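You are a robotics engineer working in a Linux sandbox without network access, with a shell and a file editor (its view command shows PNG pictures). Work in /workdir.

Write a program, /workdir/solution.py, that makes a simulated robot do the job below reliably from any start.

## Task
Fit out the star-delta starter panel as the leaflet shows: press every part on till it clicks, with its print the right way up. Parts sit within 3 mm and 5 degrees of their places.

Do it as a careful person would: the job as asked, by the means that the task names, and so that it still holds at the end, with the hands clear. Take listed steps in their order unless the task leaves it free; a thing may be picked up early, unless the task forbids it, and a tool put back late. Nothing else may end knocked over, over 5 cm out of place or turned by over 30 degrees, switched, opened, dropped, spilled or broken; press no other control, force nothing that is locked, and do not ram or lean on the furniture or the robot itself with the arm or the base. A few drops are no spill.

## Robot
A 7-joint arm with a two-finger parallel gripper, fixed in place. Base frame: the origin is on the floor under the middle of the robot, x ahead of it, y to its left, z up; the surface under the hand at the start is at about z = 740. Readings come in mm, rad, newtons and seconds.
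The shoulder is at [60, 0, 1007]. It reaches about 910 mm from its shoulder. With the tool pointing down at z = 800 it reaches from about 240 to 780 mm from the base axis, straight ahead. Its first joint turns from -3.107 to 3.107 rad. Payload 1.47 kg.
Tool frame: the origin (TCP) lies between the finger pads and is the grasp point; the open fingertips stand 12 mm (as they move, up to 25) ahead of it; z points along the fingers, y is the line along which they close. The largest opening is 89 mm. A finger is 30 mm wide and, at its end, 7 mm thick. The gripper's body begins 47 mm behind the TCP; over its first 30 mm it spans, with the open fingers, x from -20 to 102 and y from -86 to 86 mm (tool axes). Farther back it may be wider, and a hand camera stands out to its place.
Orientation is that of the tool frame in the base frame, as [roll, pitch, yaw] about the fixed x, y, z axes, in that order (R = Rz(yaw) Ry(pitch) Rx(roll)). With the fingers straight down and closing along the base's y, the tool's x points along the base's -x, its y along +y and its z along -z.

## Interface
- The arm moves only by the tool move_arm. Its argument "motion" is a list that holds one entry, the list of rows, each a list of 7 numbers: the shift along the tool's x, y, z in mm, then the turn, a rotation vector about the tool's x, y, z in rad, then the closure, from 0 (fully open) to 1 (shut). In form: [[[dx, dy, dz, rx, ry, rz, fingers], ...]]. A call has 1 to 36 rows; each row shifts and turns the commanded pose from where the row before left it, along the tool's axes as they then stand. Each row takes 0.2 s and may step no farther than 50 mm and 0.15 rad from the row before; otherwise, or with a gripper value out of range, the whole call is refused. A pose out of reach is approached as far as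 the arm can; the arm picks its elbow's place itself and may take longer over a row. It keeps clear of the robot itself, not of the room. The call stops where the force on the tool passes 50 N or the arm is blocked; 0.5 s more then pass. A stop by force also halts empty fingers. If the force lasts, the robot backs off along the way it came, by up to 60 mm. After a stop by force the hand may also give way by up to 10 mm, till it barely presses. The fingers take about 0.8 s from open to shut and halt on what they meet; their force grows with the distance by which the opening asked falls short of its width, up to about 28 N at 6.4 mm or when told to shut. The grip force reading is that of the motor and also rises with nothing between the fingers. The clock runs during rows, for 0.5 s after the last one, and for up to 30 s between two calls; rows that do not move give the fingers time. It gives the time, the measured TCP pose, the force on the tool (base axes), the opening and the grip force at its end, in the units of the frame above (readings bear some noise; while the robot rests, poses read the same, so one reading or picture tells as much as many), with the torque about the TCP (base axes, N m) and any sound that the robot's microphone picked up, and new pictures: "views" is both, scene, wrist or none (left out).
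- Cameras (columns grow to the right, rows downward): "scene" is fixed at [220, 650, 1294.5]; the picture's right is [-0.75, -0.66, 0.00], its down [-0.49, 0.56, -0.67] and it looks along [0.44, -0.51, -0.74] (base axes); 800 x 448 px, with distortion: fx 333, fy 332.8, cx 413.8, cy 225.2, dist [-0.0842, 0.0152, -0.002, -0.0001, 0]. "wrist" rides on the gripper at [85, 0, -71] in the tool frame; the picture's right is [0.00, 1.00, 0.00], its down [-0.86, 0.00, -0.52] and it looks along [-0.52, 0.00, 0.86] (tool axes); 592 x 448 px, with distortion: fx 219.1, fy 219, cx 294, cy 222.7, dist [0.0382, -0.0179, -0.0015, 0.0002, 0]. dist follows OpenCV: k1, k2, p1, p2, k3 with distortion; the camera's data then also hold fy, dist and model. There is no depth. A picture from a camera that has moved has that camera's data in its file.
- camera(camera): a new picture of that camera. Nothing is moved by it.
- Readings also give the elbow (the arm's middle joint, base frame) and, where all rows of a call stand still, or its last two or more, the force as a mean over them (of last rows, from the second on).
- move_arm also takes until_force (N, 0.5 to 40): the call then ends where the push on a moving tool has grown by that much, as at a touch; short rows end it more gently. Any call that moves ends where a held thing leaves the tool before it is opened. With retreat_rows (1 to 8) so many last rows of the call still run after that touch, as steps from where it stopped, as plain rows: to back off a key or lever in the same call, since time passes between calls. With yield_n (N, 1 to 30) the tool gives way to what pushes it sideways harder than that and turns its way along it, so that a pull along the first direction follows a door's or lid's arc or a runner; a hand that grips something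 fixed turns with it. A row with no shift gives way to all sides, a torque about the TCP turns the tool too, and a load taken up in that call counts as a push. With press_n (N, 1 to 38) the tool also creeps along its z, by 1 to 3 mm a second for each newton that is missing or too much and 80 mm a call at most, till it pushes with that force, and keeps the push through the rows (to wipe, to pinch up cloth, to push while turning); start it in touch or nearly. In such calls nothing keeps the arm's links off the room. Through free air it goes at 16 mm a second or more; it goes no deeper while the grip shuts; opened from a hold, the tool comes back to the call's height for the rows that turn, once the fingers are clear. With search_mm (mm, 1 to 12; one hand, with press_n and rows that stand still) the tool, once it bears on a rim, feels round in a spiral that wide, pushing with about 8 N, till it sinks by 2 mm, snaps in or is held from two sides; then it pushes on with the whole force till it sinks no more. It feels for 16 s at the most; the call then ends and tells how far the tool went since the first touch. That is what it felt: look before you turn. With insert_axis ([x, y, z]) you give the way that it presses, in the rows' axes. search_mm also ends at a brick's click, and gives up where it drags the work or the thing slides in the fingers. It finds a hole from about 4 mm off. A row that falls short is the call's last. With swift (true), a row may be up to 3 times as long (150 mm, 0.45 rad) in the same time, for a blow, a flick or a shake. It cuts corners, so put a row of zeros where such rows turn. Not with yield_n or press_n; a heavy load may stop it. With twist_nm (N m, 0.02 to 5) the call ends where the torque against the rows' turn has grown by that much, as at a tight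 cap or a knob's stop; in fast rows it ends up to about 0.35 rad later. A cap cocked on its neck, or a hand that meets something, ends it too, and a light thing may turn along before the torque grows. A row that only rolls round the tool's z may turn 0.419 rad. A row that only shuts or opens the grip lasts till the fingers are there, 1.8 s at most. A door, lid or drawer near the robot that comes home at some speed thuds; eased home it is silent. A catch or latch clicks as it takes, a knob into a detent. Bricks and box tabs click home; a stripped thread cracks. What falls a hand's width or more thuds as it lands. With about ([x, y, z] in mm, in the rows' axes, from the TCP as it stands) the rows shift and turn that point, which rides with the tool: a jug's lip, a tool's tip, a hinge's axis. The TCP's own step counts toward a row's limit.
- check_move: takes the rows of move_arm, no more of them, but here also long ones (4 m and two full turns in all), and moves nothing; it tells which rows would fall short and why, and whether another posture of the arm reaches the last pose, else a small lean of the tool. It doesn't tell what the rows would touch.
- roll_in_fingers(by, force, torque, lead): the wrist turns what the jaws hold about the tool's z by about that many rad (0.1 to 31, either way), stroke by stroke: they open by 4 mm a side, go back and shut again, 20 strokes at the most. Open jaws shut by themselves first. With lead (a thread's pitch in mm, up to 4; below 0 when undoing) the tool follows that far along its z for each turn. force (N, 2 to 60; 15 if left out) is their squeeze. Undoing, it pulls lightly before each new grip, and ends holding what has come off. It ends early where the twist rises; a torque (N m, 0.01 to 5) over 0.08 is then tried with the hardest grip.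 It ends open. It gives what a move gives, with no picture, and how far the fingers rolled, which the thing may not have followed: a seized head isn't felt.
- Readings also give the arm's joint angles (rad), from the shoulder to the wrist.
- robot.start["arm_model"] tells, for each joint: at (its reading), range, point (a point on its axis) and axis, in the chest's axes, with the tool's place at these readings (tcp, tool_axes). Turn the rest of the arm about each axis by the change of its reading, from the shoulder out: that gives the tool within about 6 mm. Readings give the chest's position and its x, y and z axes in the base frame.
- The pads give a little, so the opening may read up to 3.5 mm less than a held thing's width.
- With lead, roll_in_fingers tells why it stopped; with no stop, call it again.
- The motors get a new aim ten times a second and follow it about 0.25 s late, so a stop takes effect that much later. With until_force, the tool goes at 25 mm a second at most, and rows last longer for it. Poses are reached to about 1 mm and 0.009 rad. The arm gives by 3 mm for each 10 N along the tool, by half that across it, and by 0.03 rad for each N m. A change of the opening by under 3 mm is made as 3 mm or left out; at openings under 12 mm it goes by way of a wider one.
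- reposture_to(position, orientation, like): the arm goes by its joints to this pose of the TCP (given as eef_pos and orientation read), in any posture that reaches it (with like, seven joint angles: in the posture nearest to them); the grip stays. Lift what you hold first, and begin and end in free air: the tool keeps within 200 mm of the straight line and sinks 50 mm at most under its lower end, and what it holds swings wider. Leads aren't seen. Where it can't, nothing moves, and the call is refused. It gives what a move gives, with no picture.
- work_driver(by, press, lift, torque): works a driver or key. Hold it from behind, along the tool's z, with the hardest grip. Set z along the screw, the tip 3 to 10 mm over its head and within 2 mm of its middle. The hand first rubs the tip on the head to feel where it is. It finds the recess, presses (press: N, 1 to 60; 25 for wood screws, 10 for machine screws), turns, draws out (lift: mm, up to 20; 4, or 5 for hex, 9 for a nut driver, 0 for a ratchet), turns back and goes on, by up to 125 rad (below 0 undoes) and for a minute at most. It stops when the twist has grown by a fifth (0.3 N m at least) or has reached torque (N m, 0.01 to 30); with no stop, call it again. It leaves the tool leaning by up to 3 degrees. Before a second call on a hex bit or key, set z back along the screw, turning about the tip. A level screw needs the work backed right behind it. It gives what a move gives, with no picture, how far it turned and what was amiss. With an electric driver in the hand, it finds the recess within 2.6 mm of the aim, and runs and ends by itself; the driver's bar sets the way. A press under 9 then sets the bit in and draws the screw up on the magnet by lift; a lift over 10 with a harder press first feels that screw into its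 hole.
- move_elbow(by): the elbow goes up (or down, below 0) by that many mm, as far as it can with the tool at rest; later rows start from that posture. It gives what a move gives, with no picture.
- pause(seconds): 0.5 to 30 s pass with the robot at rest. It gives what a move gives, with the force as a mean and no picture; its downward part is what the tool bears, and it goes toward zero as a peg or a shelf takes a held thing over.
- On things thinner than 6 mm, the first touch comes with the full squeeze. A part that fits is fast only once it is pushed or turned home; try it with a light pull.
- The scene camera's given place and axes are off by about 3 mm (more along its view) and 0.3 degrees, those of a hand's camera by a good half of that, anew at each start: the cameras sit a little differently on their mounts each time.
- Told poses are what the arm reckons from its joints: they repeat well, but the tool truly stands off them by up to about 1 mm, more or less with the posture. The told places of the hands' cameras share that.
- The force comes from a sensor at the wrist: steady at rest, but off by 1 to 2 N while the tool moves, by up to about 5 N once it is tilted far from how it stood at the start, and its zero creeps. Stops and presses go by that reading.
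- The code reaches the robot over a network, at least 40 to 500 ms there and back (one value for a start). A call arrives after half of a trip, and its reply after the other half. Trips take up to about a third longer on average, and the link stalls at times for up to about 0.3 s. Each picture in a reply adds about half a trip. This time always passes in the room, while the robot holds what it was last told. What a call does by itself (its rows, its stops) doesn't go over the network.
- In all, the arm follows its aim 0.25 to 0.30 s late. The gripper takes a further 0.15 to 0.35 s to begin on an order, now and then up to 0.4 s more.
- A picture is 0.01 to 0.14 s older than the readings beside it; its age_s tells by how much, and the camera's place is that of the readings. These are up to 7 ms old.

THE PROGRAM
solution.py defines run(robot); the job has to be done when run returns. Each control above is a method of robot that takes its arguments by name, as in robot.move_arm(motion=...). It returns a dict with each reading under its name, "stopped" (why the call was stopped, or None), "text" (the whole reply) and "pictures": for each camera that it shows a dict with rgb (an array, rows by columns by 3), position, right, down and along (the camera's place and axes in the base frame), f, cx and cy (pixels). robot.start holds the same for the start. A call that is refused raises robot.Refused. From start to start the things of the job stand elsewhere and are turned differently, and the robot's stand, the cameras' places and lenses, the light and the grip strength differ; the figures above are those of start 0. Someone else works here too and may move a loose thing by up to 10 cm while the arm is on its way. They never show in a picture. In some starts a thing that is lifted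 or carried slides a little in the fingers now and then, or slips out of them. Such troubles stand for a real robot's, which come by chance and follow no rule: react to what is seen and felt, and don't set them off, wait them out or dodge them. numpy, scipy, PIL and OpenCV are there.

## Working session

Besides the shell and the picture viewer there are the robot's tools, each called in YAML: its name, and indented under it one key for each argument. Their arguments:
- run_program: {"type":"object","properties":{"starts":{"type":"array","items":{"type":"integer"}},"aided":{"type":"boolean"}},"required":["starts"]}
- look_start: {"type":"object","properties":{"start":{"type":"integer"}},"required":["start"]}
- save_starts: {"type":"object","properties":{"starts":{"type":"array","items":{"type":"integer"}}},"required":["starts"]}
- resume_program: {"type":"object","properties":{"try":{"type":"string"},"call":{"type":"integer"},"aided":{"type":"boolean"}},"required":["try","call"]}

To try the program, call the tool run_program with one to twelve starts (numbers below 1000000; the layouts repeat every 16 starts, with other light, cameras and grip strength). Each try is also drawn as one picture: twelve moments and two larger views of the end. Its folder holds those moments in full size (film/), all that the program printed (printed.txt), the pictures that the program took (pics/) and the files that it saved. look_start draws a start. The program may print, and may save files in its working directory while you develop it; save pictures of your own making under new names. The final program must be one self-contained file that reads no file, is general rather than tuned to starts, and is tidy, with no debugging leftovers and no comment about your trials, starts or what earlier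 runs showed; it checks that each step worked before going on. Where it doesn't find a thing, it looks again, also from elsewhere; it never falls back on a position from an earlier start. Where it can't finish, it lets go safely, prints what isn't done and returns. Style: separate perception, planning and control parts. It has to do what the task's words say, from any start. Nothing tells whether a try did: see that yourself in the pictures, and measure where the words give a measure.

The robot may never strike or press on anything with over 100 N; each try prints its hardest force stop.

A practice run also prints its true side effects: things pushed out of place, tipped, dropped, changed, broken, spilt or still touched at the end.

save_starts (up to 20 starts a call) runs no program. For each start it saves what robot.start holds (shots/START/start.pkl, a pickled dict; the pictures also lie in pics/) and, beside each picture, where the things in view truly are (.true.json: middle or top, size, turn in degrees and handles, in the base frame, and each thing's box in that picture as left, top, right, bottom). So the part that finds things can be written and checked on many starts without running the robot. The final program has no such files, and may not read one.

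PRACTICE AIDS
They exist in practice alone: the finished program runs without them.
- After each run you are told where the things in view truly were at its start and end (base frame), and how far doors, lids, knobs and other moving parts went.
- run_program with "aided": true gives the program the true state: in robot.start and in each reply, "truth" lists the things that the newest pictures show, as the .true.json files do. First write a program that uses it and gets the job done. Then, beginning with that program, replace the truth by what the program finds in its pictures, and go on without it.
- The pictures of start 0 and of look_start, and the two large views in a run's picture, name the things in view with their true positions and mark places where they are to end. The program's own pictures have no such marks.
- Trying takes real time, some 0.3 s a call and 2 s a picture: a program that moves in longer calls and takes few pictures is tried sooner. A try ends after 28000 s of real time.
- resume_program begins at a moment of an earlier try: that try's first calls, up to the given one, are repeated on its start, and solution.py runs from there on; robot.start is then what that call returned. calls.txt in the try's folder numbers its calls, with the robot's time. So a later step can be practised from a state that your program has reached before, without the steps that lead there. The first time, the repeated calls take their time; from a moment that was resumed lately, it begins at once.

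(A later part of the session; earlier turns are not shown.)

```bash
cd /workdir && cat src/00_head.py src/10_shapes.py src/12_models.py
```

```text
"""Fits out the star-delta starter panel.

The hand camera surveys the bench. Box models of the panel and the parts are
matched to the pictures. Parts that lie over are stood up, and each part is
then pressed into its seat in the order of the leaflet's steps.

Units are mm, rad and N. Poses are 4 x 4 matrices in the base frame. A part's
own frame has x along the rail, y up its print and z out of the panel, with
the origin in the middle of its underside.
"""
import itertools
from dataclasses import dataclass
from functools import cached_property

import cv2
import numpy as np
from scipy import ndimage
from scipy.optimize import linear_sum_assignment
from scipy.spatial import ConvexHull
from scipy.spatial.transform import Rotation

cv2.setNumThreads(1)

BENCH_Z = 740.0
X, Y, Z = np.eye(3)


# ======================================================================
# Geometry
# ======================================================================

def pose(rotation=None, position=(0.0, 0.0, 0.0)):
    out = np.eye(4)
    if rotation is not None:
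        out[:3, :3] = rotation
    out[:3, 3] = position
    return out


def shift(x=0.0, y=0.0, z=0.0):
    return pose(None, (x, y, z))


def turn(vector):
    """The pose that turns by a rotation vector."""
    return pose(cv2.Rodrigues(np.asarray(vector, float))[0])


def inverse(frame):
    rotation = frame[:3, :3].T
    return pose(rotation, -rotation @ frame[:3, 3])


def carry(frame, points):
    return points @ frame[:3, :3].T + frame[:3, 3]


def turn_vector(rotation):
    return Rotation.from_matrix(rotation[:3, :3]).as_rotvec()


def turn_angle(first, second):
    cosine = (np.sum(first[:3, :3] * second[:3, :3]) - 1) / 2
    return float(np.arccos(np.clip(cosine, -1, 1)))


def turned_about(frame, point, vector):
    """The frame turned by a rotation vector about a point, both in its parent's axes."""
    return shift(*point) @ turn(vector) @ shift(*-np.asarray(point)) @ frame


def blend(first, second, share):
    """The pose part of the way from first to second, straight and by the shortest turn."""
    out = first @ turn(share * turn_vector(first[:3, :3].T @ second[:3, :3]))
    out[:3, 3] = first[:3, 3] + share * (second[:3, 3] - first[:3, 3])
    return out


def between(first, second, step, angle):
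    """Evenly spaced poses after first, up to second."""
    distance = np.linalg.norm(second[:3, 3] - first[:3, 3])
    count = max(1, int(np.ceil(max(distance / step, turn_angle(first, second) / angle))))
    return [blend(first, second, k / count) for k in range(1, count + 1)]


def unit(vectors):
    return vectors / np.maximum(np.linalg.norm(vectors, axis=-1, keepdims=True), 1e-9)


def heading(vector):
    return float(np.arctan2(vector[1], vector[0]))


def wrapped(angle):
    return (angle + np.pi) % (2 * np.pi) - np.pi


def spaced(low, high, step):
    """The middles of equal cells, about step wide, from low to high."""
    count = max(1, int(round((high - low) / step)))
    return low + (np.arange(count) + 0.5) * (high - low) / count


def mesh(*axes):
    return np.stack(np.meshgrid(*axes, indexing="ij"), -1).reshape(-1, len(axes))


# ======================================================================
# Shapes: everything on the bench is a set of painted boxes
# ======================================================================

MAT, GREEN, RED, ORANGE, YELLOW, BLUE, BLACK, SLATE, GREY, WHITE, CREAM, MIXED = range(12)
PRINT_THICKNESS = 0.1


def box(paint, xs, ys, zs, bevel=1.0):
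    """A box. Each span is (low, high), or a size about zero. A flat span makes it a print."""
    spans = [(-s / 2, s / 2) if np.isscalar(s) else s for s in (xs, ys, zs)]
    low, high = np.array(spans, float).T
    return low, high, paint, np.broadcast_to(bevel, 3)


def about(middle, size):
    return middle - size / 2, middle + size / 2


def both_sides(paint, xs, ys, zs, bevel=1.0, axis=1):
    """A box and its mirror image along an axis."""
    low, high, paint, bevel = box(paint, xs, ys, zs, bevel)
    other_low, other_high = low.copy(), high.copy()
    other_low[axis], other_high[axis] = -high[axis], -low[axis]
    return [(low, high, paint, bevel), (other_low, other_high, paint, bevel)]


class Shape:
    """Boxes, with samples of their edges and faces for matching against pictures."""

    def __init__(self, boxes, edge_step=2.0, face_count=300):
        self.low, self.high, self.paint, self.bevel = (np.array(c) for c in zip(*boxes))
        self.flat = (self.high - self.low).min(1) == 0
        self.solid_low, self.solid_high = self.low[~self.flat], self.high[~self.flat]
        self.least, self.most = self.solid_low.min(0), self.solid_high.max(0)
        self.middle, self.size = (self.least + self.most) / 2, self.most - self.least
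        self.radius = float(np.linalg.norm(self.size)) / 2
        self.corners = np.concatenate([mesh(*zip(low, high)) for low, high
                                       in zip(self.solid_low, self.solid_high)])
        self._sample_edges(edge_step)
        self._sample_faces(np.sqrt(2 * self.size @ np.roll(self.size, 1) / face_count))

    @cached_property
    def centroid(self):
        volumes = (self.solid_high - self.solid_low).prod(1)
        return volumes @ (self.solid_low + self.solid_high) / 2 / volumes.sum()

    @cached_property
    def rests(self):
        """The turns in which it can rest on a level top, but for those a half turn about its z away."""
        hull = ConvexHull(self.corners)
        heights = -(hull.equations @ np.r_[self.centroid, 1])
        normals = [-Z]
        for normal, height in zip(hull.equations[:, :3], heights):
            foot = np.r_[self.centroid + (height - 0.01) * normal, 1]
            stable = (hull.equations @ foot).max() < 0
            if stable and normal[:2].min() > -0.01 and (np.array(normals) @ normal).max() < 0.995:
                normals.append(normal)
        return [Rotation.align_vectors([-Z], [normal])[0].as_matrix() for normal in normals]

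    def distance(self, points):
        """Distance of points from the solid; below zero inside it."""
        points = points[:, None]
        excess = np.maximum(self.solid_low - points, points - self.solid_high)
        outside = np.sqrt((np.maximum(excess, 0) ** 2).sum(2))
        return (outside + np.minimum(excess.max(2), 0)).min(1)

    def hides(self, points, eye):
        """Whether the solid lies between each point and the eye."""
        way = eye - points
        way = np.where(np.abs(way) < 1e-6, 1e-6, way)[:, None]
        near = (self.solid_low - points[:, None]) / way
        far = (self.solid_high - points[:, None]) / way
        enter, leave = np.minimum(near, far).max(2), np.maximum(near, far).min(2)
        return ((enter < leave) & (leave > 0) & (enter < 1)).any(1)

    def _sample_edges(self, step):
        """Edge points with the normals of their two faces; a print's own normal comes first."""
        rows = []
        for index, (low, high) in enumerate(zip(self.low, self.high)):
            for along, first, second in itertools.permutations(range(3)):
                if self.flat[index] and low[first] != high[first]:
                    continue
                if not self.flat[index] and first > second or high[along] - low[along] < 4:
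                    continue
                inset = 0.8 + self.bevel[index, [first, second]].max()
                places = spaced(low[along] + inset, high[along] - inset, step)
                for side1, side2 in itertools.product((-1, 1), repeat=2):
                    points = np.zeros((len(places), 3))
                    points[:, along] = places
                    points[:, first] = (high if side1 > 0 else low)[first]
                    points[:, second] = (high if side2 > 0 else low)[second]
                    one, two = side1 * np.eye(3)[first], side2 * np.eye(3)[second]
                    bare = self.distance(points + 0.4 * one - 0.8 * two) > 0
                    if not self.flat[index]:
                        bare &= self.distance(points + 0.4 * two - 0.8 * one) > 0
                    rows += [(p, one, two, self.bevel[index, along], index) for p in points[bare]]
        (self.edge_point, self.edge_first, self.edge_second,
         self.edge_bevel, self.edge_box) = (np.array(c) for c in zip(*rows))

    def _sample_faces(self, step):
        """Points on the outer surface, with normal, area and paint."""
        parts = []
        for index in np.flatnonzero(~self.flat):
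            low, high = self.low[index], self.high[index]
            for axis, side in itertools.product(range(3), (-1, 1)):
                spans = [spaced(a, b, step) for a, b in zip(low, high)]
                spans[axis] = [(high if side > 0 else low)[axis]]
                points = mesh(*spans)
                normal = side * np.eye(3)[axis]
                area = np.prod(np.delete(high - low, axis)) / len(points)
                points = points[self.distance(points + 0.3 * normal) > 0]
                paint = np.full(len(points), self.paint[index])
                for other in np.flatnonzero(self.flat):
                    covered = ((points > self.low[other] - PRINT_THICKNESS)
                               & (points < self.high[other] + PRINT_THICKNESS)).all(1)
                    paint[covered] = self.paint[other]
                parts.append((points, np.tile(normal, (len(points), 1)),
                              np.full(len(points), area), paint))
        (self.face_point, self.face_normal,
         self.face_area, self.face_paint) = (np.concatenate(c) for c in zip(*parts))



FOOT_HEIGHT = 5.5
RAIL_WIDTH = 35.0
RAIL_TOP = 12.8
PLATE_TOP = 4.8
FAR_RAIL, NEAR_RAIL = 62.0, -62.0

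# The middles and widths of the slots between the panel's dividers.
SLOTS = {FAR_RAIL: [(-112.8, 54), (-61, 18), (-12, 40), (38, 12), (56, 16), (76, 16), (96, 16),
                    (116, 16), (134, 12)],
         NEAR_RAIL: [(-117.3, 55), (-51.3, 45), (9.6, 45), (70.6, 45), (130.2, 30)]}
TERMINAL_PAINTS = {"yellow": YELLOW, "green": GREEN, "red": RED, "blue": BLUE}


def rail_body(paint, width, length, height):
    """The body of a part, with the two feet that straddle the rail."""
    return [box(paint, width, length, (FOOT_HEIGHT, height)),
            *both_sides(paint, width, (18, length / 2), (0, FOOT_HEIGHT), 0.3)]


def terminal_shape(paint):
    return Shape([*rail_body(paint, 15.7, 58, 34), box(paint, 15.7, 40, (34, 54)),
                  box(WHITE, 12, 8, (54, 54))])


def end_stop_shape():
    return Shape([*rail_body(GREY, 11.7, 52, 20), box(GREY, 11.7, 36, (20, 42))])


def breaker_shape(width):
    return Shape([*rail_body(WHITE, width, 80, 47), box(WHITE, width, 45, (47, 69)),
                  box(BLUE, width - 4, (-13.6, -6.1), (69, 75.8)),
                  box(BLACK, width - 9, (-6.1, 3), (69, 69))])


def contactor_shape(width, nose_paint, *extras):
    return Shape([*rail_body(BLACK, width, 75, 54), box(nose_paint, width, 42, (54, 80)),
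                  *both_sides(WHITE, (width / 2, width / 2), 50, (16, 44), axis=0), *extras])


def overload_shape():
    return Shape([*rail_body(SLATE, 45, 70, 45), box(SLATE, 45, 40, (45, 69)),
                  box(WHITE, 38, (-17.2, -9.1), (69, 69)), box(BLUE, (8.7, 16.4), (7, 14), (69, 69)),
                  box(RED, (8.7, 16.4), (-4.5, 3), (69, 69))])


def base_shape(paint, width):
    return Shape([*rail_body(paint, width, 58, 20), box(paint, width, 36, (20, 28.5)),
                  box(WHITE, width - 9, (-17.8, -13), (28.5, 28.5))])


def timer_shape():
    return Shape([box(BLACK, 27, 20, (0, 7.5)), box(CREAM, 39.7, 48, (7.5, 60), 2),
                  box(WHITE, 19, 19, (60, 66), (1, 1, 4)), box(BLACK, 36, 44, (60, 60))])


def relay_shape():
    return Shape([box(BLACK, 16, 21, (0, 7.3)), box(BLACK, 23.5, 28, (7.3, 12)),
                  box(ORANGE, 23.5, 28, (12, 42), 1.5), box(WHITE, 18.4, 15.6, (42, 42))])


def auxiliary_shape():
    return Shape([box(WHITE, 44, 40, (0, 26)), box(BLACK, 44, 15.6, (26, 31.8), 0.5)])


def panel_shape():
    boxes = [box(CREAM, 330, 250, (0, PLATE_TOP), 0.3), box(GREY, 294.5, 23.7, (PLATE_TOP, 35.2), 0.3)]
    for y, slots in SLOTS.items():
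        across = about(y, RAIL_WIDTH - 0.3)
        boxes.append(box(SLATE, 310, across, (PLATE_TOP, RAIL_TOP), 0))
        sides = [middle + side * (width / 2 + 0.6) for middle, width in slots for side in (-1, 1)]
        sides = [sides[0] - 7, *sides, sides[-1] + 7]
        for left, right in zip(sides[::2], sides[1::2]):
            slope = min(2.8, (right - left) / 2 - 0.4)
            boxes += [box(ORANGE, (left, right), across, (RAIL_TOP, 17), 0),
                      box(ORANGE, (left + slope, right - slope), across, (17, 21.2), 0)]
    boxes += [box(paint, about(x, 14.4), (98.3, 120.1), (PLATE_TOP, PLATE_TOP), 0)
              for (x, _), paint in zip(SLOTS[FAR_RAIL][4:], TERMINAL_PAINTS.values())]
    return Shape(boxes, edge_step=4, face_count=1500)
```

```bash
cd /workdir && cat src/14_hand.py src/16_parts.py src/20_view.py src/22_match.py
```

```text
FULL_OPENING = 89.0
PAD_HALF_WIDTH = 16.0
PAD_LENGTH = 41.0


def tip_reach(opening):
    """How far the fingertips stand ahead of the TCP: they swing on 55 mm links."""
    return float(np.sqrt(55.0 ** 2 - (opening / 2 - 9) ** 2)) - 30.0


def finger_pieces(opening):
    """The corners of the convex pieces of the finger at +y, in the tool frame."""
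    inner, tip = opening / 2, tip_reach(opening)
    corner_y, corner_z = (np.interp(opening, (0, 36, 89), ends) for ends in ((52, 69, 86), (-40, -49, -70)))
    pad = mesh((-PAD_HALF_WIDTH, PAD_HALF_WIDTH), (inner, inner + 6.5), (tip - PAD_LENGTH, tip))
    back = mesh((-9, 9), (inner + 6.5, inner + 12.5), (tip - 48, tip - 12))
    knuckle = mesh((-15, 15), (inner + 3, inner + 19), (tip - 56, tip - 40))
    link = np.concatenate([mesh((-8, 8), (inner + 3, inner + 19), (tip - 42,)),
                           mesh((-8, 8), (20, corner_y), (corner_z - 20, corner_z))])
    return pad, back, knuckle, link


# ======================================================================
# The job: the things on the bench, and the leaflet's steps
# ======================================================================

@dataclass(eq=False)
class Thing:
    name: str
    shape: Shape
    pose: np.ndarray = None


@dataclass(eq=False)
class Part(Thing):
    """A part to be mounted.

    seat is its place on its host, which is the panel or another part. The
    fingers take it along y with their tips at tip_height. ink lists the
    patches (x span, y span, 1 for light or -1 for dark) by which the print at
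    print_height tells its way up; a part with none looks the same both ways.
    """
    step: int = 0
    host: Thing = None
    seat: np.ndarray = None
    tip_height: float = 0.0
    print_height: float = 0.0
    ink: tuple = ()
    mounted: bool = False

    @property
    def width(self):
        """Its width where the fingers take it for mounting."""
        return 2 * self.shape.solid_high[self.shape.solid_high[:, 2] > self.tip_height + 1, 1].max()

    @property
    def place(self):
        return self.host.pose @ self.seat

    @property
    def middle(self):
        return carry(self.pose, self.shape.middle)

    @property
    def upright(self):
        return self.pose[2, 2] > 0.99


def list_parts(panel):
    """The parts in the order of the leaflet's steps."""
    def on_rail(name, step, shape, rail, slot, tip_height, print_height=0.0, ink=()):
        seat = shift(SLOTS[rail][slot][0], rail, RAIL_TOP - FOOT_HEIGHT)
        return Part(name, shape, None, step, panel, seat, tip_height, print_height, ink)

    def plugged(name, shape, host, height, tip_height, print_height, ink):
        return Part(name, shape, None, 5, host, shift(z=height), tip_height, print_height, ink)

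    def label_ink(width):
        return ((width - 9, (-17.8, -13), 1),)

    end_stop, small = end_stop_shape(), contactor_shape(44.6, GREY, box(BLUE, 8, 6, (80, 80)))
    contactor_ink = ((36, (-17, -11), -1),)
    timer_base = on_rail("timer base", 3, base_shape(BLACK, 39.7), FAR_RAIL, 2, 20, 28.5, label_ink(40))
    relay_base = on_rail("relay base", 4, base_shape(BLUE, 29.8), NEAR_RAIL, 4, 20, 28.5, label_ink(30))
    main = on_rail("main contactor", 4, contactor_shape(54.5, WHITE, box(BLUE, 23, 14, (80, 86))),
                   NEAR_RAIL, 0, 54, 80, contactor_ink)
    return [
        *[on_rail(f"{colour} terminal block", 2, terminal_shape(paint), FAR_RAIL, 4 + index, 34)
          for index, (colour, paint) in enumerate(TERMINAL_PAINTS.items())],
        on_rail("left end stop", 2, end_stop, FAR_RAIL, 3, 20),
        on_rail("right end stop", 2, end_stop, FAR_RAIL, 8, 20),
        on_rail("three-pole breaker", 3, breaker_shape(53.8), FAR_RAIL, 0, 47, 72, ((44, (-13, -4), -1),)),
        on_rail("control breaker", 3, breaker_shape(18), FAR_RAIL, 1, 47, 72, ((12, (-13, -4), -1),)),
        timer_base,
        main,
        on_rail("delta contactor", 4, small, NEAR_RAIL, 1, 54, 80, contactor_ink),
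        on_rail("star contactor", 4, small, NEAR_RAIL, 2, 54, 80, contactor_ink),
        on_rail("overload relay", 4, overload_shape(), NEAR_RAIL, 3, 45, 69, ((38, (-17, -9), 1),)),
        relay_base,
        plugged("plug-in relay", relay_shape(), relay_base, 21, 16, 42, ()),
        plugged("plug-in timer", timer_shape(), timer_base, 21, 28, 60, ()),
        plugged("auxiliary block", auxiliary_shape(), main, 80, 5, 31.8, ()),
    ]


LEAFLET_LEAN = turn(X * np.radians(54.2))
LEAFLET_SHEET = Shape([box(MIXED, 426, (0, 290), (-2, 2), 0)], edge_step=6, face_count=1000)
LEAFLET_FOOT = Shape([box(MIXED, 426, (0, 190), (0, 2), 0)], edge_step=6)


# ======================================================================
# Perception: pictures
# ======================================================================

# Colours are judged with the mat brought to this colour, as log brightness,
# log red over green and log blue over green. Each paint has a mean and a
# spread for a face that looks up; an upright face is darker.
MAT_COLOUR = np.array([77.0, 120.0, 100.0])
PAINT_COLOURS = {
    MAT: ((4.58, -0.41, -0.17), (0.22, 0.06, 0.05)),
    GREEN: ((4.40, -1.15, -0.57), (0.25, 0.22, 0.10)),
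    RED: ((4.35, 1.15, -0.10), (0.25, 0.25, 0.10)),
    ORANGE: ((4.80, 0.41, -0.72), (0.22, 0.07, 0.22)),
    YELLOW: ((4.78, 0.15, -1.45), (0.25, 0.06, 0.25)),
    BLUE: ((4.55, -0.50, 0.52), (0.25, 0.14, 0.13)),
    BLACK: ((3.92, -0.08, -0.03), (0.20, 0.09, 0.07)),
    SLATE: ((4.62, -0.05, -0.02), (0.16, 0.06, 0.05)),
    GREY: ((5.06, -0.05, 0.00), (0.13, 0.05, 0.04)),
    WHITE: ((5.40, -0.02, -0.02), (0.12, 0.05, 0.04)),
    CREAM: ((5.24, 0.01, -0.10), (0.14, 0.05, 0.04)),
}
SIDE_SHADE, SIDE_SPREAD = 0.37, 1.4
CODE_LOW, CODE_HIGH = np.array([3.0, -1.6, -1.8]), np.array([5.8, 1.5, 0.9])
CODE_COUNTS = np.array([24, 56, 48])
FAR_AWAY = 5000.0


def likeness_table():
    """For each paint, lit or in shade, and each colour code: from 0 (unlike) to 1 (like)."""
    colours = mesh(*[low + (np.arange(count) + 0.5) * (high - low) / count
                     for low, high, count in zip(CODE_LOW, CODE_HIGH, CODE_COUNTS)])
    table = np.ones((MIXED + 1, 2, len(colours)), np.float32)
    for paint, (mean, spread) in PAINT_COLOURS.items():
        for side in (0, 1):
            offsets = (colours - mean + (side * SIDE_SHADE, 0, 0)) / spread
            offsets[:, 0] /= SIDE_SPREAD ** side
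            table[paint, side] = 1 / (1 + ((offsets ** 2).sum(1) / 9) ** 2)
    table[MIXED] = 1 - table[MAT, 0]
    return table


LIKENESS = likeness_table()


class View:
    """One picture of the hand camera, free of distortion, and what is expected in it."""

    def __init__(self, picture, tool, opening, mount, gain):
        rotation = np.array([picture["right"], picture["down"], picture["along"]], float).T
        self.told = pose(Rotation.from_matrix(rotation).as_matrix(), picture["position"])
        self.tool = tool
        self.lens = np.array([[picture["f"], 0, picture["cx"]],
                              [0, picture.get("fy", picture["f"]), picture["cy"]], [0, 0, 1.0]])
        self.height, self.width = picture["rgb"].shape[:2]
        maps = cv2.initUndistortRectifyMap(self.lens, np.array(picture.get("dist", [0.0] * 5), float),
                                           None, self.lens, (self.width, self.height), cv2.CV_32FC1)
        self.rgb = cv2.remap(np.ascontiguousarray(picture["rgb"][..., :3]), *maps,
                             cv2.INTER_CUBIC, borderMode=cv2.BORDER_REPLICATE)
        self.set_mount(mount)
        self.blind = self._hand_mask(opening)
        self.blind |= ((maps[0] < 2) | (maps[0] > self.width - 3) | (maps[1] < 2) | (maps[1] > self.height - 3))
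        self.gain = self._mat_gain(gain)
        self.codes = self._colour_codes()
        self.expect([])

    def set_mount(self, mount):
        self.frame = self.told @ mount
        self.eye = self.frame[:3, 3]
        self.matrix = self.lens @ inverse(self.frame)[:3]

    def _hand_mask(self, opening):
        mask = np.ones((self.height, self.width), np.uint8)
        mask[1:-1, 1:-1] = 0
        pieces = [piece * (1, side, 1) for piece in finger_pieces(opening) for side in (-1, 1)]
        for piece in [*pieces, mesh((-22, 24), (-60, 60), (-60, -45))]:
            pixels = np.round(self.project(carry(self.tool, piece))).astype(np.int32)
            cv2.fillConvexPoly(mask, cv2.convexHull(pixels), 1)
        return cv2.dilate(mask, np.ones((7, 7), np.uint8)) > 0

    def _mat_gain(self, former):
        """The gains that bring the mat to its standard colour; the former ones where it is not seen."""
        colours = self.rgb[::3, ::3][~self.blind[::3, ::3]].astype(float)
        red, green, blue = colours.T
        mat = colours[(green > 1.25 * red) & (green < 2.2 * red) & (green > 1.06 * blue) & (green < 1.45 * blue)]
        return MAT_COLOUR / np.median(mat, 0) if len(mat) > 300 else former

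    def _colour_codes(self):
        logs = np.log(cv2.GaussianBlur(self.rgb.astype(np.float32), (3, 3), 0.6) * np.float32(self.gain) + 10)
        colours = np.stack([logs.mean(2), logs[..., 0] - logs[..., 1], logs[..., 2] - logs[..., 1]], 2)
        cells = np.clip((colours - CODE_LOW) / (CODE_HIGH - CODE_LOW) * CODE_COUNTS, 0, CODE_COUNTS - 1)
        return np.ravel_multi_index(cells.astype(int).transpose(2, 0, 1), CODE_COUNTS).astype(np.uint16)

    def expect(self, things):
        """Draws known things: their depth at each pixel, and how well they explain its colour."""
        depth = np.full((self.height, self.width), FAR_AWAY, np.float32)
        paint, side = np.full(depth.shape, MIXED, np.uint8), np.zeros(depth.shape, np.uint8)
        for thing in things:
            for window, hit, distance, face, colour in self._box_hits(thing):
                hit &= distance < depth[window]
                depth[window][hit], paint[window][hit] = distance[hit], colour
                side[window][hit] = np.abs(thing.pose[2, face[hit]]) < 0.5
        self.explained = LIKENESS[paint, side, self.codes].astype(np.float16)
        self.plain = paint != MIXED
        self.depth = np.where(self.blind, 0, depth).astype(np.float16)

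    def _box_hits(self, thing):
        """For each box: its part of the picture, the pixels whose rays hit it, where, and on which axis."""
        camera = inverse(thing.pose) @ self.frame
        across = np.float32((np.arange(self.width) - self.lens[0, 2]) / self.lens[0, 0])
        down = np.float32((np.arange(self.height) - self.lens[1, 2]) / self.lens[1, 1])[:, None]
        shape = thing.shape
        for low, high, paint, flat in zip(shape.low, shape.high, shape.paint, shape.flat):
            low, high = low - flat * PRINT_THICKNESS, high + flat * PRINT_THICKNESS
            corners = carry(thing.pose, mesh(*zip(low, high)))
            pixels = self.project(corners)
            start = np.clip(pixels.min(0), 0, (self.width, self.height)).astype(int)
            end = np.clip(pixels.max(0) + 2, 0, (self.width, self.height)).astype(int)
            if (end <= start).any() or self.distances(corners).max() < 1:
                continue
            enters, leaves = [], []
            for (right, lower, along, eye), least, most in zip(np.float32(camera[:3]), low, high):
                rays = right * across[start[0]:end[0]] + (lower * down[start[1]:end[1]] + along)
                rays[rays == 0] = 1e-7
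                first, second = np.float32(least - eye) / rays, np.float32(most - eye) / rays
                enters.append(np.minimum(first, second))
                leaves.append(np.maximum(first, second))
            enter = np.maximum.reduce(enters)
            face = (enters[1] == enter) + 2 * ((enters[2] == enter) & (enters[1] != enter))
            hit = (enter <= np.minimum.reduce(leaves)) & (enter > 0)
            yield np.s_[start[1]:end[1], start[0]:end[0]], hit, enter, face, paint

    def project(self, points):
        scaled = points @ self.matrix[:, :3].T + self.matrix[:, 3]
        return scaled[..., :2] / np.maximum(scaled[..., 2:], 1.0)

    def distances(self, points):
        return (points - self.eye) @ self.frame[:3, 2]

    def cells(self, pixels):
        """Indices of pixels; those outside the picture fall on its blind border."""
        columns = np.clip(pixels[..., 0] + 0.5, 0, self.width - 1).astype(int)
        return np.clip(pixels[..., 1] + 0.5, 0, self.height - 1).astype(int), columns

    def shows(self, points, margin=3.0):
        """Whether points are in the picture and not behind the hand or an expected thing."""
        distances = self.distances(points)
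        return (distances > 35) & (self.depth[self.cells(self.project(points))] > distances - margin)

    def colours(self, pixels):
        pixels = pixels.astype(np.float32)
        return cv2.remap(self.rgb.astype(np.float32), pixels[..., 0], pixels[..., 1],
                         cv2.INTER_LINEAR, borderMode=cv2.BORDER_REPLICATE) * self.gain


# ======================================================================
# Perception: matching a shape by its colours, roughly
# ======================================================================

COVER_COST = 0.15


def match(shape, frames, views):
    """For each pose: how much better the shape explains the views than what is expected there.

    Gives that gain and the area seen, both in square mm as a mean over the views.
    """
    frames = np.float32(frames)
    gain, area = np.zeros(len(frames)), np.zeros(len(frames))
    points = np.float32(np.c_[shape.face_point, np.ones(len(shape.face_point))])
    levels = (shape.face_point * shape.face_normal).sum(1)
    sides = np.abs(shape.face_normal @ frames[0, 2, :3]) < 0.5
    rows = (2 * shape.face_paint + sides) * LIKENESS.shape[2]
    for view in views:
        eyes = ((view.eye - frames[:, :3, 3])[:, None] @ frames[:, :3, :3])[:, 0]
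        facing = (eyes @ shape.face_normal.T - levels) / np.linalg.norm(eyes - shape.middle, axis=1)[:, None]
        used = facing.max(0) > 0
        scaled = np.float32(view.matrix) @ frames @ points[used].T
        distance = np.maximum(scaled[:, 2], 1)
        cells = (np.clip(scaled[:, 1] / distance + 0.5, 0, view.height - 1).astype(np.int32) * view.width
                 + np.clip(scaled[:, 0] / distance + 0.5, 0, view.width - 1).astype(np.int32))
        weight = np.maximum(facing[:, used], 0) * shape.face_area[used] * (view.depth.take(cells) > distance - 3)
        likeness = LIKENESS.take(rows[used] + view.codes.take(cells))
        gain += (weight * (likeness - view.explained.take(cells) - COVER_COST)).sum(1)
        area += weight.sum(1)
    return gain / max(len(views), 1), area / max(len(views), 1)


def slid(frame, pivot, moves):
    """The frame moved on the bench by each (x, y, turn about a pivot)."""
    cosine, sine = np.cos(moves[:, 2]), np.sin(moves[:, 2])
    changes = np.tile(np.eye(4), (len(moves), 1, 1))
    changes[:, :2, :2] = np.stack([cosine, -sine, sine, cosine], 1).reshape(-1, 2, 2)
    changes[:, :2, 3] = pivot[:2] - changes[:, :2, :2] @ pivot[:2] + moves[:, :2]
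    return changes @ frame


def best_of(shape, frame, moves, views):
    """The best matching of these moves of the frame on the bench, and its gain."""
    frames = slid(frame, carry(frame, shape.middle), moves)
    gains = np.concatenate([match(shape, frames[k:k + 200], views)[0] for k in range(0, len(frames), 200)])
    return frames[gains.argmax()], float(gains.max())


def climb(shape, frame, views, step=5.0):
    """Slides and turns the shape on the bench, in ever finer steps, while it matches better."""
    moves = mesh(*[(0, -1, 1)] * 3) * (1, 1, 1.3 / shape.radius)
    for _ in range(16):
        former = frame
        frame, gain = best_of(shape, frame, step * moves, views)
        if np.allclose(frame, former):
            step /= 2
            if step < 0.8:
                break
    return frame, gain


def resting(shape, rotation, place, height=BENCH_Z):
    """The pose of a shape, so turned, that rests at a height with its middle over a place."""
    middle = rotation @ shape.middle
    return pose(rotation, (place[0] - middle[0], place[1] - middle[1],
                           height - (shape.corners @ rotation[2]).min()))


def views_of(point, views, count=4):
    """The nearest views that show a point."""
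    showing = [view for view in views if view.shows(point + mesh((-15, 15), (-15, 15), (0,)), 30).all()]
    return sorted(showing, key=lambda view: np.linalg.norm(view.eye - point))[:count]


# ======================================================================
# Perception: fitting a shape to its edges, finely
# ======================================================================

ON_BENCH = np.array([20.0, 20.0, 1e-3, 1e-5, 1e-5, 0.5])
EDGE_NOISE = 2.0


def outline(shape, frame, view):
    """The shape's outlines and print borders that the view shows.

    Gives their points, and the outward normals of the planes through edge and
    eye, in the base frame.
    """
    eye = carry(inverse(frame), view.eye)
    sight = unit(eye - shape.edge_point)
    first, second = (sight * shape.edge_first).sum(1), (sight * shape.edge_second).sum(1)
    flat = shape.flat[shape.edge_box]
    index = np.flatnonzero(np.where(flat, first > 0.25, first * second < 0))
    one, two, flat = shape.edge_first[index], shape.edge_second[index], flat[index, None]
    outward = unit(np.cross(np.cross(one, two), sight[index]))
    outward *= np.sign((outward * np.where(flat, two, one + two)).sum(1))[:, None]
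    cut = np.where(((outward * (one - two)).sum(1) < 0)[:, None], one, two)
    points = shape.edge_point[index] - np.where(flat, 0, shape.edge_bevel[index, None] * cut)
    clear = ~shape.hides(shape.edge_point[index] + 0.3 * np.where(flat, one, outward), eye)
    points, outward = carry(frame, points), outward @ frame[:3, :3].T
    two_pixels = 2 * view.distances(points)[:, None] / view.lens[0, 0] * outward
    clear &= view.shows(points + two_pixels, 8) & view.shows(points - two_pixels, 8)
    return points[clear], outward[clear]


def edge_offsets(view, points, outward, reach):
    """How far outward of each point the picture has an edge (px), px per mm, and how clear it is."""
    pixels = view.project(points)
    normal = unit((outward @ view.frame[:3, :3])[:, :2])
    scale = ((view.project(points + 0.1 * outward) - pixels) * normal).sum(1) / 0.1
    steps = np.arange(-reach - 1.5, reach + 1.6, 0.5)
    line = pixels[:, None] + steps[None, :, None] * normal[:, None]
    along = normal[:, None, ::-1] * [1, -1]
    profile = view.colours(np.concatenate([line - along, line, line + along]))
    profile = profile.reshape(3, len(points), len(steps), 3).mean(0)
    slope = np.linalg.norm(profile[:, 2:] - profile[:, :-2], axis=2)
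    steps = steps[1:-1]
    peak = (slope[:, 1:-1] >= slope[:, :-2]) & (slope[:, 1:-1] >= slope[:, 2:])
    merit = peak * np.sqrt(slope[:, 1:-1]) * np.exp(-0.5 * (steps[1:-1] / reach) ** 2)
    best = merit.argmax(1) + 1
    before, top, after = (slope[np.arange(len(points)), best + k] for k in (-1, 0, 1))
    found = steps[best] + 0.25 * (before - after) / np.minimum(before - 2 * top + after, -1e-3)
    clarity = (merit.max(1) > 0) * top ** 2 / (top ** 2 + 12.0 ** 2)
    return np.clip(found, -reach - 1, reach + 1), scale, clarity


def edge_equations(shape, frame, view, reach, pivot):
    """Per edge sample: px per unit of shift and of turn about a pivot, the offset, and a weight."""
    points, outward = outline(shape, frame, view)
    if len(points) == 0:
        return np.zeros((0, 6)), np.zeros(0), np.zeros(0)
    offsets, scale, clarity = edge_offsets(view, points, outward, reach)
    slopes = np.hstack([outward, np.cross(points - pivot, outward)]) * scale[:, None]
    return slopes, offsets, clarity / (1 + (offsets / (0.35 * reach)) ** 2) ** 2 / EDGE_NOISE ** 2


def fit_edges(shape, frame, views, spread=ON_BENCH, axes=np.eye(3), reaches=(4, 3, 2, 2)):
    """The pose that best fits the edges, and the share of the outline that lies on an edge.

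    spread tells how far the pose may be off, as shifts along the axes and turns about them.
    """
    basis = np.kron(np.eye(2), axes) * spread
    total, share = np.zeros(6), 0.0
    for reach in reaches:
        pivot = carry(frame, shape.middle)
        equations = [edge_equations(shape, frame, view, reach, pivot) for view in views]
        slopes, offsets, weights = (np.concatenate(column) for column in zip(*equations))
        slopes = slopes @ basis
        change = np.linalg.solve(slopes.T @ (slopes * weights[:, None]) + np.eye(6),
                                 slopes.T @ (weights * offsets) - total)
        total += change
        move = basis @ change
        frame = shift(*move[:3]) @ turned_about(frame, pivot, move[3:])
        share = float(((np.abs(offsets) < 1.2) & (weights > 0.01)).sum() / max(len(offsets), 20))
    return frame, share
```

```bash
cd /workdir && cat src/24_scene.py src/40_chain.py src/60_arm.py dev/env.py dev/data.py dev/t4.py dev/xcommon.py dev/ex6.py dev/ex5.py
```

```text
# ======================================================================
# Perception: the scene
# ======================================================================

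MAP_STEP = 4.0
MAP_X, MAP_Y = np.arange(-450, 1150, MAP_STEP), np.arange(-1100, 1100, MAP_STEP)
MOUNT_SPREAD = np.array([2.0, 2.0, 3.0, 0.004, 0.004, 0.004])


def paint_map(views, paint, height):
    """How much each cell of the bench looks like a paint at that height, as a mean over the views."""
    points = mesh(MAP_X, MAP_Y, (height,))
    total, count = np.zeros(len(points)), np.zeros(len(points))
    for view in views:
        shown = np.flatnonzero(view.shows(points))
        total[shown] += LIKENESS[paint, 0][view.codes[view.cells(view.project(points[shown]))]]
        count[shown] += 1
    return (total / np.maximum(count, 1)).reshape(len(MAP_X), len(MAP_Y))


def find_bench(views):
    """The green mat, as a rectangle."""
    mat = ndimage.binary_opening(paint_map(views, MAT, BENCH_Z) > 0.5, iterations=2)
    labels, _ = ndimage.label(mat)
    rows, columns = np.nonzero(mat & (np.bincount(labels.ravel())[labels] > 2000))
    if len(rows) == 0:
        return None
    middle, size, degrees = cv2.minAreaRect(np.float32(np.c_[MAP_X[rows], MAP_Y[columns]]))
    return Thing("bench", Shape([box(MAT, *size, (-30, 0))], edge_step=200),
                 shift(*middle, BENCH_Z) @ turn(Z * np.radians(degrees)))


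def find_panel(shape, views):
    """The panel's pose, searched round the place with the most orange: its dividers."""
    orange = ndimage.uniform_filter(paint_map(views, ORANGE, BENCH_Z + 18), 60)
    row, column = np.unravel_index(ndimage.gaussian_filter(orange, 10).argmax(), orange.shape)
    frame = shift(MAP_X[row], MAP_Y[column], BENCH_Z)
    views = views_of(frame[:3, 3], views, 3)
    offsets = np.arange(-60, 61, 20)
    frame, _ = best_of(shape, frame, mesh(offsets, offsets, np.radians(np.arange(0, 180, 9))), views)
    frame, _ = max((climb(shape, frame @ turn(Z * flip), views, 8) for flip in (0, np.pi)), key=lambda f: f[1])
    frame, share = fit_edges(shape, frame, views)
    return frame if share > 0.3 else None


def fit_mount(panel, views, mount):
    """Fits the panel's pose together with the camera's place on the hand, and gives the latter."""
    spread = np.r_[20, 20, 0.3, 1e-3, 1e-3, 0.1, MOUNT_SPREAD]
    for reach in (5, 4, 3, 2, 2):
        pivot = panel.pose[:3, 3]
        prior = np.r_[0, 0, pivot[2] - BENCH_Z, np.cross(Z, panel.pose[:3, 2])[:2], 0,
                      mount[:3, 3], turn_vector(mount)]
        normal, pull = np.diag(spread ** -2), -prior / spread ** 2
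        for view in views:
            slopes, offsets, weights = edge_equations(panel.shape, panel.pose, view, reach, pivot)
            shifts, turns = slopes[:, :3], slopes[:, 3:] + np.cross(pivot - view.eye, slopes[:, :3])
            slopes = np.hstack([slopes, -shifts @ view.frame[:3, :3], -turns @ view.frame[:3, :3]])
            normal += slopes.T @ (slopes * weights[:, None])
            pull += slopes.T @ (weights * offsets)
        change = np.linalg.solve(normal, pull)
        panel.pose = shift(*change[:3]) @ turned_about(panel.pose, pivot, change[3:6])
        mount = mount @ shift(*change[6:9]) @ turn(change[9:])
        for view in views:
            view.set_mount(mount)
    return mount


def find_leaflet(panel, views):
    """The sheet and the foot of the leaflet, which stands behind the panel."""
    frame = panel.pose @ shift(y=260) @ LEAFLET_LEAN
    views = [view for view in views if match(LEAFLET_SHEET, frame[None], [view])[1][0] > 8000]
    offsets = np.arange(-150, 151, 30)
    frame, _ = best_of(LEAFLET_SHEET, frame, mesh(offsets, offsets, np.radians(np.arange(-20, 21, 8))), views)
    frame, _ = climb(LEAFLET_SHEET, frame, views, 12)
    frame, _ = fit_edges(LEAFLET_SHEET, frame, views, reaches=(6, 4, 3))
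    return [Thing("leaflet", LEAFLET_SHEET, frame), Thing("leaflet's foot", LEAFLET_FOOT, frame @ inverse(LEAFLET_LEAN))]


def odd_spots(bench, views):
    """The middles of patches of the bench where all views show something other than what is expected."""
    points = mesh(MAP_X, MAP_Y, (BENCH_Z + 7,))
    inside = np.flatnonzero((np.abs(carry(inverse(bench.pose), points)[:, :2]) < bench.shape.most[:2] - 4).all(1))
    best, count = np.zeros(len(points)), np.zeros(len(points))
    for view in views:
        shown = inside[view.shows(points[inside], 12)]
        cells = view.cells(view.project(points[shown]))
        best[shown] = np.maximum(best[shown], view.explained[cells] * view.plain[cells])
        count[shown] += view.plain[cells]
    odd = ((best < 0.4) & (count > 0)).reshape(len(MAP_X), len(MAP_Y))
    depth = ndimage.gaussian_filter(ndimage.distance_transform_edt(ndimage.binary_closing(odd)), 1.2)
    spots = []
    while depth.max() > 1.1 and len(spots) < 40:
        row, column = np.unravel_index(depth.argmax(), depth.shape)
        spots.append(np.array([MAP_X[row], MAP_Y[column], BENCH_Z + 15]))
        depth[np.hypot((MAP_X - MAP_X[row])[:, None], MAP_Y - MAP_Y[column]) < 50] = 0
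    return spots


def guesses_at(spot, shapes, views):
    """For each shape, its best pose on the bench near a spot and the gain of that pose."""
    places = np.array([(0, 0), (9, 0), (-9, 0), (0, 9), (0, -9)])
    moves = np.array([(x, y, angle) for x, y in places for angle in np.radians(np.arange(0, 360, 20))])
    rough = [(shape, *best_of(shape, resting(shape, rest, spot), moves, views))
             for shape in shapes for rest in shape.rests]
    highest = max(gain for _, _, gain in rough)
    guesses = {shape: (None, 0.0) for shape in shapes}
    for shape, frame, gain in rough:
        if gain > max(0.55 * highest, 0):
            frame, gain = climb(shape, frame, views)
            flipped = frame @ turn(Z * np.pi)
            flipped = resting(shape, flipped[:3, :3], carry(frame, shape.middle))
            guesses[shape] = max(guesses[shape], (frame, gain), best_of(shape, flipped, np.zeros((1, 3)), views),
                                 key=lambda guess: guess[1])
    return guesses


def agreement(thing, views):
    """How well the thing explains the views, from about 0.8 where it is to -1 over bare mat."""
    gain, area = match(thing.shape, thing.pose[None], views)
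    return float(gain[0] / max(area[0], 100))


def find_parts(lost, known, views):
    """Gives poses to the lost parts that the views show. The first known thing is the bench."""
    for view in views:
        view.expect(known)
    shapes = list(dict.fromkeys(part.shape for part in lost))
    spots = [(spot, views_of(spot, views)) for spot in odd_spots(known[0], views)]
    guesses = [guesses_at(spot, shapes, near) for spot, near in spots]
    gains = np.array([[guess[part.shape][1] for guess in guesses] for part in lost]).reshape(len(lost), -1)
    pairs = sorted(zip(*linear_sum_assignment(gains, maximize=True)), key=lambda pair: -gains[pair])
    found = []
    for row, column in pairs:
        part, near = lost[row], spots[column][1]
        frame, _ = guesses[column][part.shape]
        if frame is None or agreement(Thing("", part.shape, frame), near) < 0.2:
            continue
        points = carry(frame, part.shape.face_point)
        if any(other.shape.distance(carry(inverse(other.pose), points)).min() < -4 for other in found):
            continue
        part.pose, _ = fit_edges(part.shape, frame, near, reaches=(2.5, 2, 2))
        found.append(part)
    return found


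# ======================================================================
# Planning: the arm's kinematics
# ======================================================================

class Chain:
    """The arm's joints. Everything works on stacks of postures."""

    LIMIT_MARGIN = 0.1

    def __init__(self, start):
        model = start["arm_model"]
        chest = pose(np.array(start["chest axes"], float).T, start["chest position"])
        self.zero = np.array(model["at"], float)
        self.low, self.high = np.array(model["range"], float).T
        self.points = carry(chest, np.array(model["point"], float))
        self.axes = unit(np.array(model["axis"], float) @ chest[:3, :3].T)
        tool_axes = Rotation.from_matrix(np.array(model["tool_axes"], float).T).as_matrix()
        self.tool = chest @ pose(tool_axes, model["tcp"])
        self.shoulder = self.points[1]
        self.screws = np.zeros((7, 4, 4))
        for screw, axis, point in zip(self.screws, self.axes, self.points):
            screw[:3, :3] = np.cross(np.eye(3), axis)
            screw[:3, 3] = np.cross(point, axis)
        self.squares = self.screws @ self.screws

    def place(self, joints):
        """Tool poses, and the joints' points and axes."""
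        angles = (joints - self.zero)[..., None, None]
        links = np.eye(4) + np.sin(angles) * self.screws + (1 - np.cos(angles)) * self.squares
        for index in range(1, 7):
            links[:, index] = links[:, index - 1] @ links[:, index]
        turns = links[..., :3, :3]
        points = (turns @ self.points[..., None])[..., 0] + links[..., :3, 3]
        return links[:, 6] @ self.tool, points, (turns @ self.axes[..., None])[..., 0]

    def solve(self, goals, joints, rounds):
        """The postures that the least joint motion leads to, and whether they meet the goals."""
        for index in range(rounds + 1):
            tools, points, axes = self.place(joints)
            twist = goals[:, :3, :3] @ tools[:, :3, :3].transpose(0, 2, 1)
            error = np.hstack([(goals - tools)[:, :3, 3] / 300, Rotation.from_matrix(twist).as_rotvec()])
            met = np.abs(error).max(1) < 1.5e-3
            if met.all() or index == rounds:
                return joints, met
            slopes = np.concatenate([np.cross(axes, tools[:, None, :3, 3] - points) / 300, axes], 2)
            normal = slopes.transpose(0, 2, 1) @ slopes + 1e-3 * np.eye(6)
            change = (slopes @ np.linalg.solve(normal, error[..., None]))[..., 0]
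            change *= np.minimum(1, 0.4 / (np.abs(change).max(1, keepdims=True) + 1e-9))
            joints = np.clip(joints + change, self.low + self.LIMIT_MARGIN, self.high - self.LIMIT_MARGIN)

    def plain_postures(self, goals):
        """Postures with the elbow up, and whether they meet the goals."""
        wrists = goals[:, :3, 3] - 200 * goals[:, :3, 2] - self.shoulder
        bearing = np.arctan2(wrists[:, 1], wrists[:, 0])
        seeds = np.tile([0, 0.3, 0, 1.6, 0, 1.2, 0.0], (len(goals), 1))
        seeds[:, 0] = bearing
        seeds[:, 6] = np.clip(wrapped(bearing - np.arctan2(-goals[:, 0, 1], goals[:, 1, 1]) - np.pi), -2.9, 2.9)
        return self.solve(goals, seeds, 30)


# ======================================================================
# Control: the arm
# ======================================================================


ROWS_PER_CALL = 36


class Arm:
    """The robot, commanded by tool poses in the base frame."""

    def __init__(self, robot):
        self.robot = robot
        self.opening = FULL_OPENING
        self._read(robot.start)
        self.aim = self.tool

    def _read(self, reply):
        self.reply = reply
        self.tool = pose(Rotation.from_euler("xyz", reply["orientation"]).as_matrix(), reply["eef_pos"])
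        self.joints = np.array(reply["joint angles"], float)
        self.force = np.array(reply.get("mean force") or reply["ft_force"], float)
        self.gap = float(reply["finger_gap"])

    def _row(self, start, end):
        step = inverse(start) @ end
        closure = float(np.clip(1 - self.opening / FULL_OPENING, 0, 1))
        return [*map(float, step[:3, 3]), *map(float, turn_vector(step)), closure]

    def move(self, goals, step=45.0, rest=0, views=None, **options):
        """Goes straight from pose to pose. Tells whether it got to the last one."""
        poses = [self.aim]
        for goal in goals:
            poses += between(poses[-1], goal, step, 0.14)
        poses += poses[-1:] * rest
        rows = [self._row(*pair) for pair in itertools.pairwise(poses)]
        for first in range(0, len(rows), ROWS_PER_CALL):
            last = min(first + ROWS_PER_CALL, len(rows))
            if views and last == len(rows):
                options["views"] = views
            self._read(self.robot.move_arm(motion=[rows[first:last]], **options))
            self.aim = poses[last]
            if self.reply["stopped"] or "out of reach" in self.reply["text"]:
                self.aim = self.tool
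                return False
        return True

    def set_opening(self, opening, **options):
        self.opening = float(np.clip(opening, 0, FULL_OPENING))
        return self.move([], rest=options.pop("rest", 1), **options)

    def swing(self, goal, joints):
        """Goes by the joints to a pose and posture."""
        orientation = Rotation.from_matrix(goal[:3, :3]).as_euler("xyz")
        self._read(self.robot.reposture_to(position=goal[:3, 3].tolist(), orientation=orientation.tolist(),
                                           like=joints.tolist()))
        self.aim = self.tool if self.reply["stopped"] else goal
        return not self.reply["stopped"]
import glob,pickle,time,sys
for _f in sorted(glob.glob('/workdir/src/*.py')): exec(compile(open(_f).read(),_f,'exec'))
exec(open('/workdir/dev/data.py').read())
np.set_printoptions(precision=2,suppress=True,linewidth=170)
def toolof(r): return pose(Rotation.from_euler('xyz',r['orientation']).as_matrix(),r['eef_pos'])
def mkviews(L,mount=np.eye(4)):
    out=[];g=np.ones(3)
    for r in L: out.append(View(r['pictures']['wrist'],toolof(r),r['finger_gap'],mount,g)); g=out[-1].gain
    return out
def draw(v,things,k=1,mask=False):
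    im=np.clip(255*(v.rgb*v.gain/255)**.8,0,255).astype(np.uint8)[...,::-1].copy()
    if mask: im[v.blind,2]=160
    im=cv2.resize(im,None,fx=k,fy=k,interpolation=cv2.INTER_CUBIC)
    for t in things:
        p,o=outline(t.shape,t.pose,v)
        for q in (v.project(p)+.5)*k-.5: cv2.circle(im,(int(q[0]*8),int(q[1]*8)),5,(255,0,255),-1,cv2.LINE_AA,3)
    return im
def grid(ims,n):
    ims=list(ims)+[ims[0]*0]*(-len(ims)%n); return np.vstack([np.hstack(ims[i:i+n]) for i in range(0,len(ims),n)])
def crop(v,t,n=230,show=True):
    c=carry(t.pose,t.shape.middle); u=v.project(c); s=t.shape.radius*v.lens[0,0]/max(v.distances(c),20)*1.25; k=n/(2*s)
    M=np.array([[k,0,n/2-k*u[0]],[0,k,n/2-k*u[1]]]); im=cv2.warpAffine(np.clip(255*(v.rgb*v.gain/255)**.8,0,255).astype(np.uint8)[...,::-1],M,(n,n),flags=cv2.INTER_CUBIC)
    if show:
        for q in v.project(outline(t.shape,t.pose,v)[0])@M[:,:2].T+M[:,2]: cv2.circle(im,(int(q[0]*8),int(q[1]*8)),7,(255,0,255),-1,cv2.LINE_AA,3)
    return im
class TT:
    def __init__(s,shape,pose): s.shape=shape; s.pose=pose
import pickle,json,glob
def survey(s):
    st,L=pickle.load(open(f'/workdir/runs/00{7 if s<8 else 8}_start{s}/log.pkl','rb')); return st,[r for t,r in L]
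def truth(s):
    T={}
    for c in ('scene','wrist'):
        for t in json.load(open(f'/workdir/shots/{s}/pics/000_{c}.true.json'))['things']: T[tuple(t['centre'])]=t
    return list(T.values())
exec(open('/workdir/dev/env.py').read())
R=pickle.load(open('/workdir/dev/fix.pkl','rb')); out=[]
S=[int(a) for a in sys.argv[1:]] or range(16)
if S[0]==0:
    for p in list_parts(None): print(p.name,p.width,[(-r[2]).round(2).tolist() for r in p.shape.rests],len(p.shape.face_point))
for s in S:
    st,L=survey(s); bs,bp,pp,m,lp=R[s]; V=mkviews(L,m); bench=Thing('b',Shape([box(MAT,*bs[:2],(-30,0))],edge_step=200),bp); panel=Thing('p',panel_shape(),pp)
    for v in V: v.expect([bench,panel])
    leaf=find_leaflet(panel,V); parts=list_parts(panel); t0=time.time(); K=[bench,panel]+leaf; n=[]
    for it in range(3):
        lost=[p for p in parts if p.pose is None]
        if not lost: break
        n.append(len(find_parts(lost,K+[p for p in parts if p.pose is not None],V)))
    T=truth(s); bad=[];ag=[];err=[]
    for p in parts:
        if p.pose is None: bad.append(p.name+' LOST'); continue
        t=min(T,key=lambda t:np.linalg.norm(p.middle-t['centre'])); e=np.linalg.norm(p.middle-t['centre']); near=views_of(p.middle,V)
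        for v in V: v.expect(K+[q for q in parts if q is not p and q.pose is not None]) if np.linalg.norm(v.eye-p.middle)<0 else None
        if e<40: err.append(e)
        if 2.5<e<40 or (e>=40 and 'relay' not in p.name) or (e<40 and np.abs(np.array(t['size'])-p.shape.size).max()>2.5) or abs(p.pose[2,1])>.1 or p.pose[2,2]<-.1: bad.append((p.name,t['name'],round(e,1),p.pose[2,:3].round(1).tolist())); out.append(crop(views_of(p.middle+Z*60,V)[0],p))
    print(s,n,round(time.time()-t0,1),'err',np.round(np.percentile(err,[50,90]),1),bad,flush=True)
    pickle.dump((leaf[0].pose,[p.pose for p in parts]),open(f'/workdir/dev/parts{s}.pkl','wb'))
    if s in(4,13): cv2.imwrite(f'/workdir/v/p{s}.png',draw(V[10],leaf))
if out: cv2.imwrite(f'/workdir/v/a{S[0]}.png',grid(out,8))
import pickle,time
np.set_printoptions(precision=2,suppress=True,linewidth=170)
def down(p,head,tilt=0.):
    return shift(*p)@turn(Z*head)@turn(-Y*tilt)@pose(np.diag([1.,-1,-1]))
def tip(gap): return 12+np.sqrt(55**2-(gap/2-9)**2)-42.04
class X_:
    def __init__(s,robot):
        s.a=Arm(robot); s.c=Chain(robot.start); s.log=[]; s.f=open('x.txt','w')
    def say(s,tag):
        r=s.a.reply; t=r['text']; keys=('time_s','eef_pos','orientation','ft_force','mean force','moment','finger_gap','grasp_force','joint angles','elbow','chest','joints allow','picture','wrist','scene')
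        extra=[l for l in t.split('\n') if not l.startswith(keys)]
        print(tag,r['time_s'],'d',(inverse(s.a.aim)@s.a.tool)[:3,3],'p',s.a.tool[:3,3],'F',s.a.force,'M',r['moment'],'gap',r['finger_gap'],r['grasp_force'],r['stopped'],extra,file=s.f,flush=True)
        if r.get('pictures'): s.log.append((tag,r)); pickle.dump(s.log,open('log.pkl','wb'))
    def swing(s,T):
        q,ok=s.c.plain_postures(T[None]); assert ok[0],T; s.a.swing(T,q[0]); s.say('swing')
    def go(s,tag,*T,**k):
        ok=s.a.move(list(T),**k); s.say(tag); return ok
    def grip(s,w,**k): s.a.set_opening(w,**k); s.say('grip%d'%w)
def run(robot):
    x=X_(robot); a=x.a
    def at(b,r,z,t): return shift(60,0,0)@turn(Z*np.radians(b))@down([r,0,z],0,np.radians(t))
    B=list(range(-90,91,30))
    if a.tool[1,3]>0: B=B[::-1]
    x.swing(at(B[0],400,1040,0))
    for b in B: x.go('in',at(b,400,1040,0),rest=1,views='wrist')
    for b in B[::-1]: x.go('out',at(b,560,1040,28),rest=1,views='wrist')
    pickle.dump((robot.start,x.log),open('log.pkl','wb'))
def run(robot):
    x=X_(robot); a=x.a
    d,M=pickle.load(open('/workdir/dev/fit0.pkl','rb')); M={n:T for n,b,T in M}; P=M['panel'][0]
    x.swing(down([400,50,1000],np.pi/2))
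    for sgn,xs in ((1,(-130,-60,10,80)),(-1,(130,60,-10,-80))):
        h=heading(P[:3,0]*-sgn)
        if sgn<0: x.go('turn',down([400,50,900],np.pi/2),down([400,50,900],0),down([400,50,900],h))
        for y in (62,-62):
            for px in xs[::1 if y>0 else -1]:
                x.go('pan',down(carry(P,np.array([px,y,95.])),h,-.25),rest=2,views='wrist')
    x.go('up',shift(0,0,100)@a.aim)
    for h in (-1.3,0,1.3,2.4):
        x.go('aux',down([245,66,830],h,-.25 if h==0 else 0),rest=2,views='wrist')
    x.go('up',shift(100,0,100)@a.aim)
    def put(T,wy,sh,seat,dx=0,dy=0):
        G=shift(0,0,sh+tip(wy)+.7)@pose(np.diag([1.,-1,-1]))
        best=None
        for fl in (0,np.pi):
            g=G@turn(Z*fl); q,ok=x.c.plain_postures(np.array([T@g,seat@g])); c=np.abs(q[:,6]).max()
            if best is None or c<best[0]: best=(c,g)
        G=best[1]
        x.swing(shift(0,0,130)@T@G); x.grip(wy+22)
        x.go('hover',shift(0,0,50)@T@G,rest=2,views='wrist')
        x.go('down',T@G,step=15,rest=1,views='wrist'); x.grip(0,views='wrist')
        x.go('lift',shift(0,0,100)@T@G,step=25,views='wrist')
        S=seat@shift(dx,dy,0)@G
        x.go('carry',shift(0,0,100)@S,shift(0,0,30)@S,rest=2,views='wrist')
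        x.go('touch',shift(0,0,-5)@S,step=5,until_force=5,views='wrist')
        for f in (10,20,30,38):
            x.go('press%d'%f,rest=5,press_n=f,views='wrist'); a.aim=a.tool
            if 'click' in a.reply['text']: break
        x.grip(wy+16,views='wrist'); x.go('away',shift(0,0,130)@S,views='wrist')
    put(M['ovl'][0],40,45,P@shift(73.2,-62,7.5))
    put(M['small'][0],42,54,P@shift(13.4,-62,7.5),0,1.5)
    put(M['c2'][0],45,47,P@shift(-57.2,62,7.5),1.5,0)
    put(M['rbase'][0],36,20,P@shift(129.3,-62,7.5),0,-.8)
    print(open('x.txt').read()[-200:])
```

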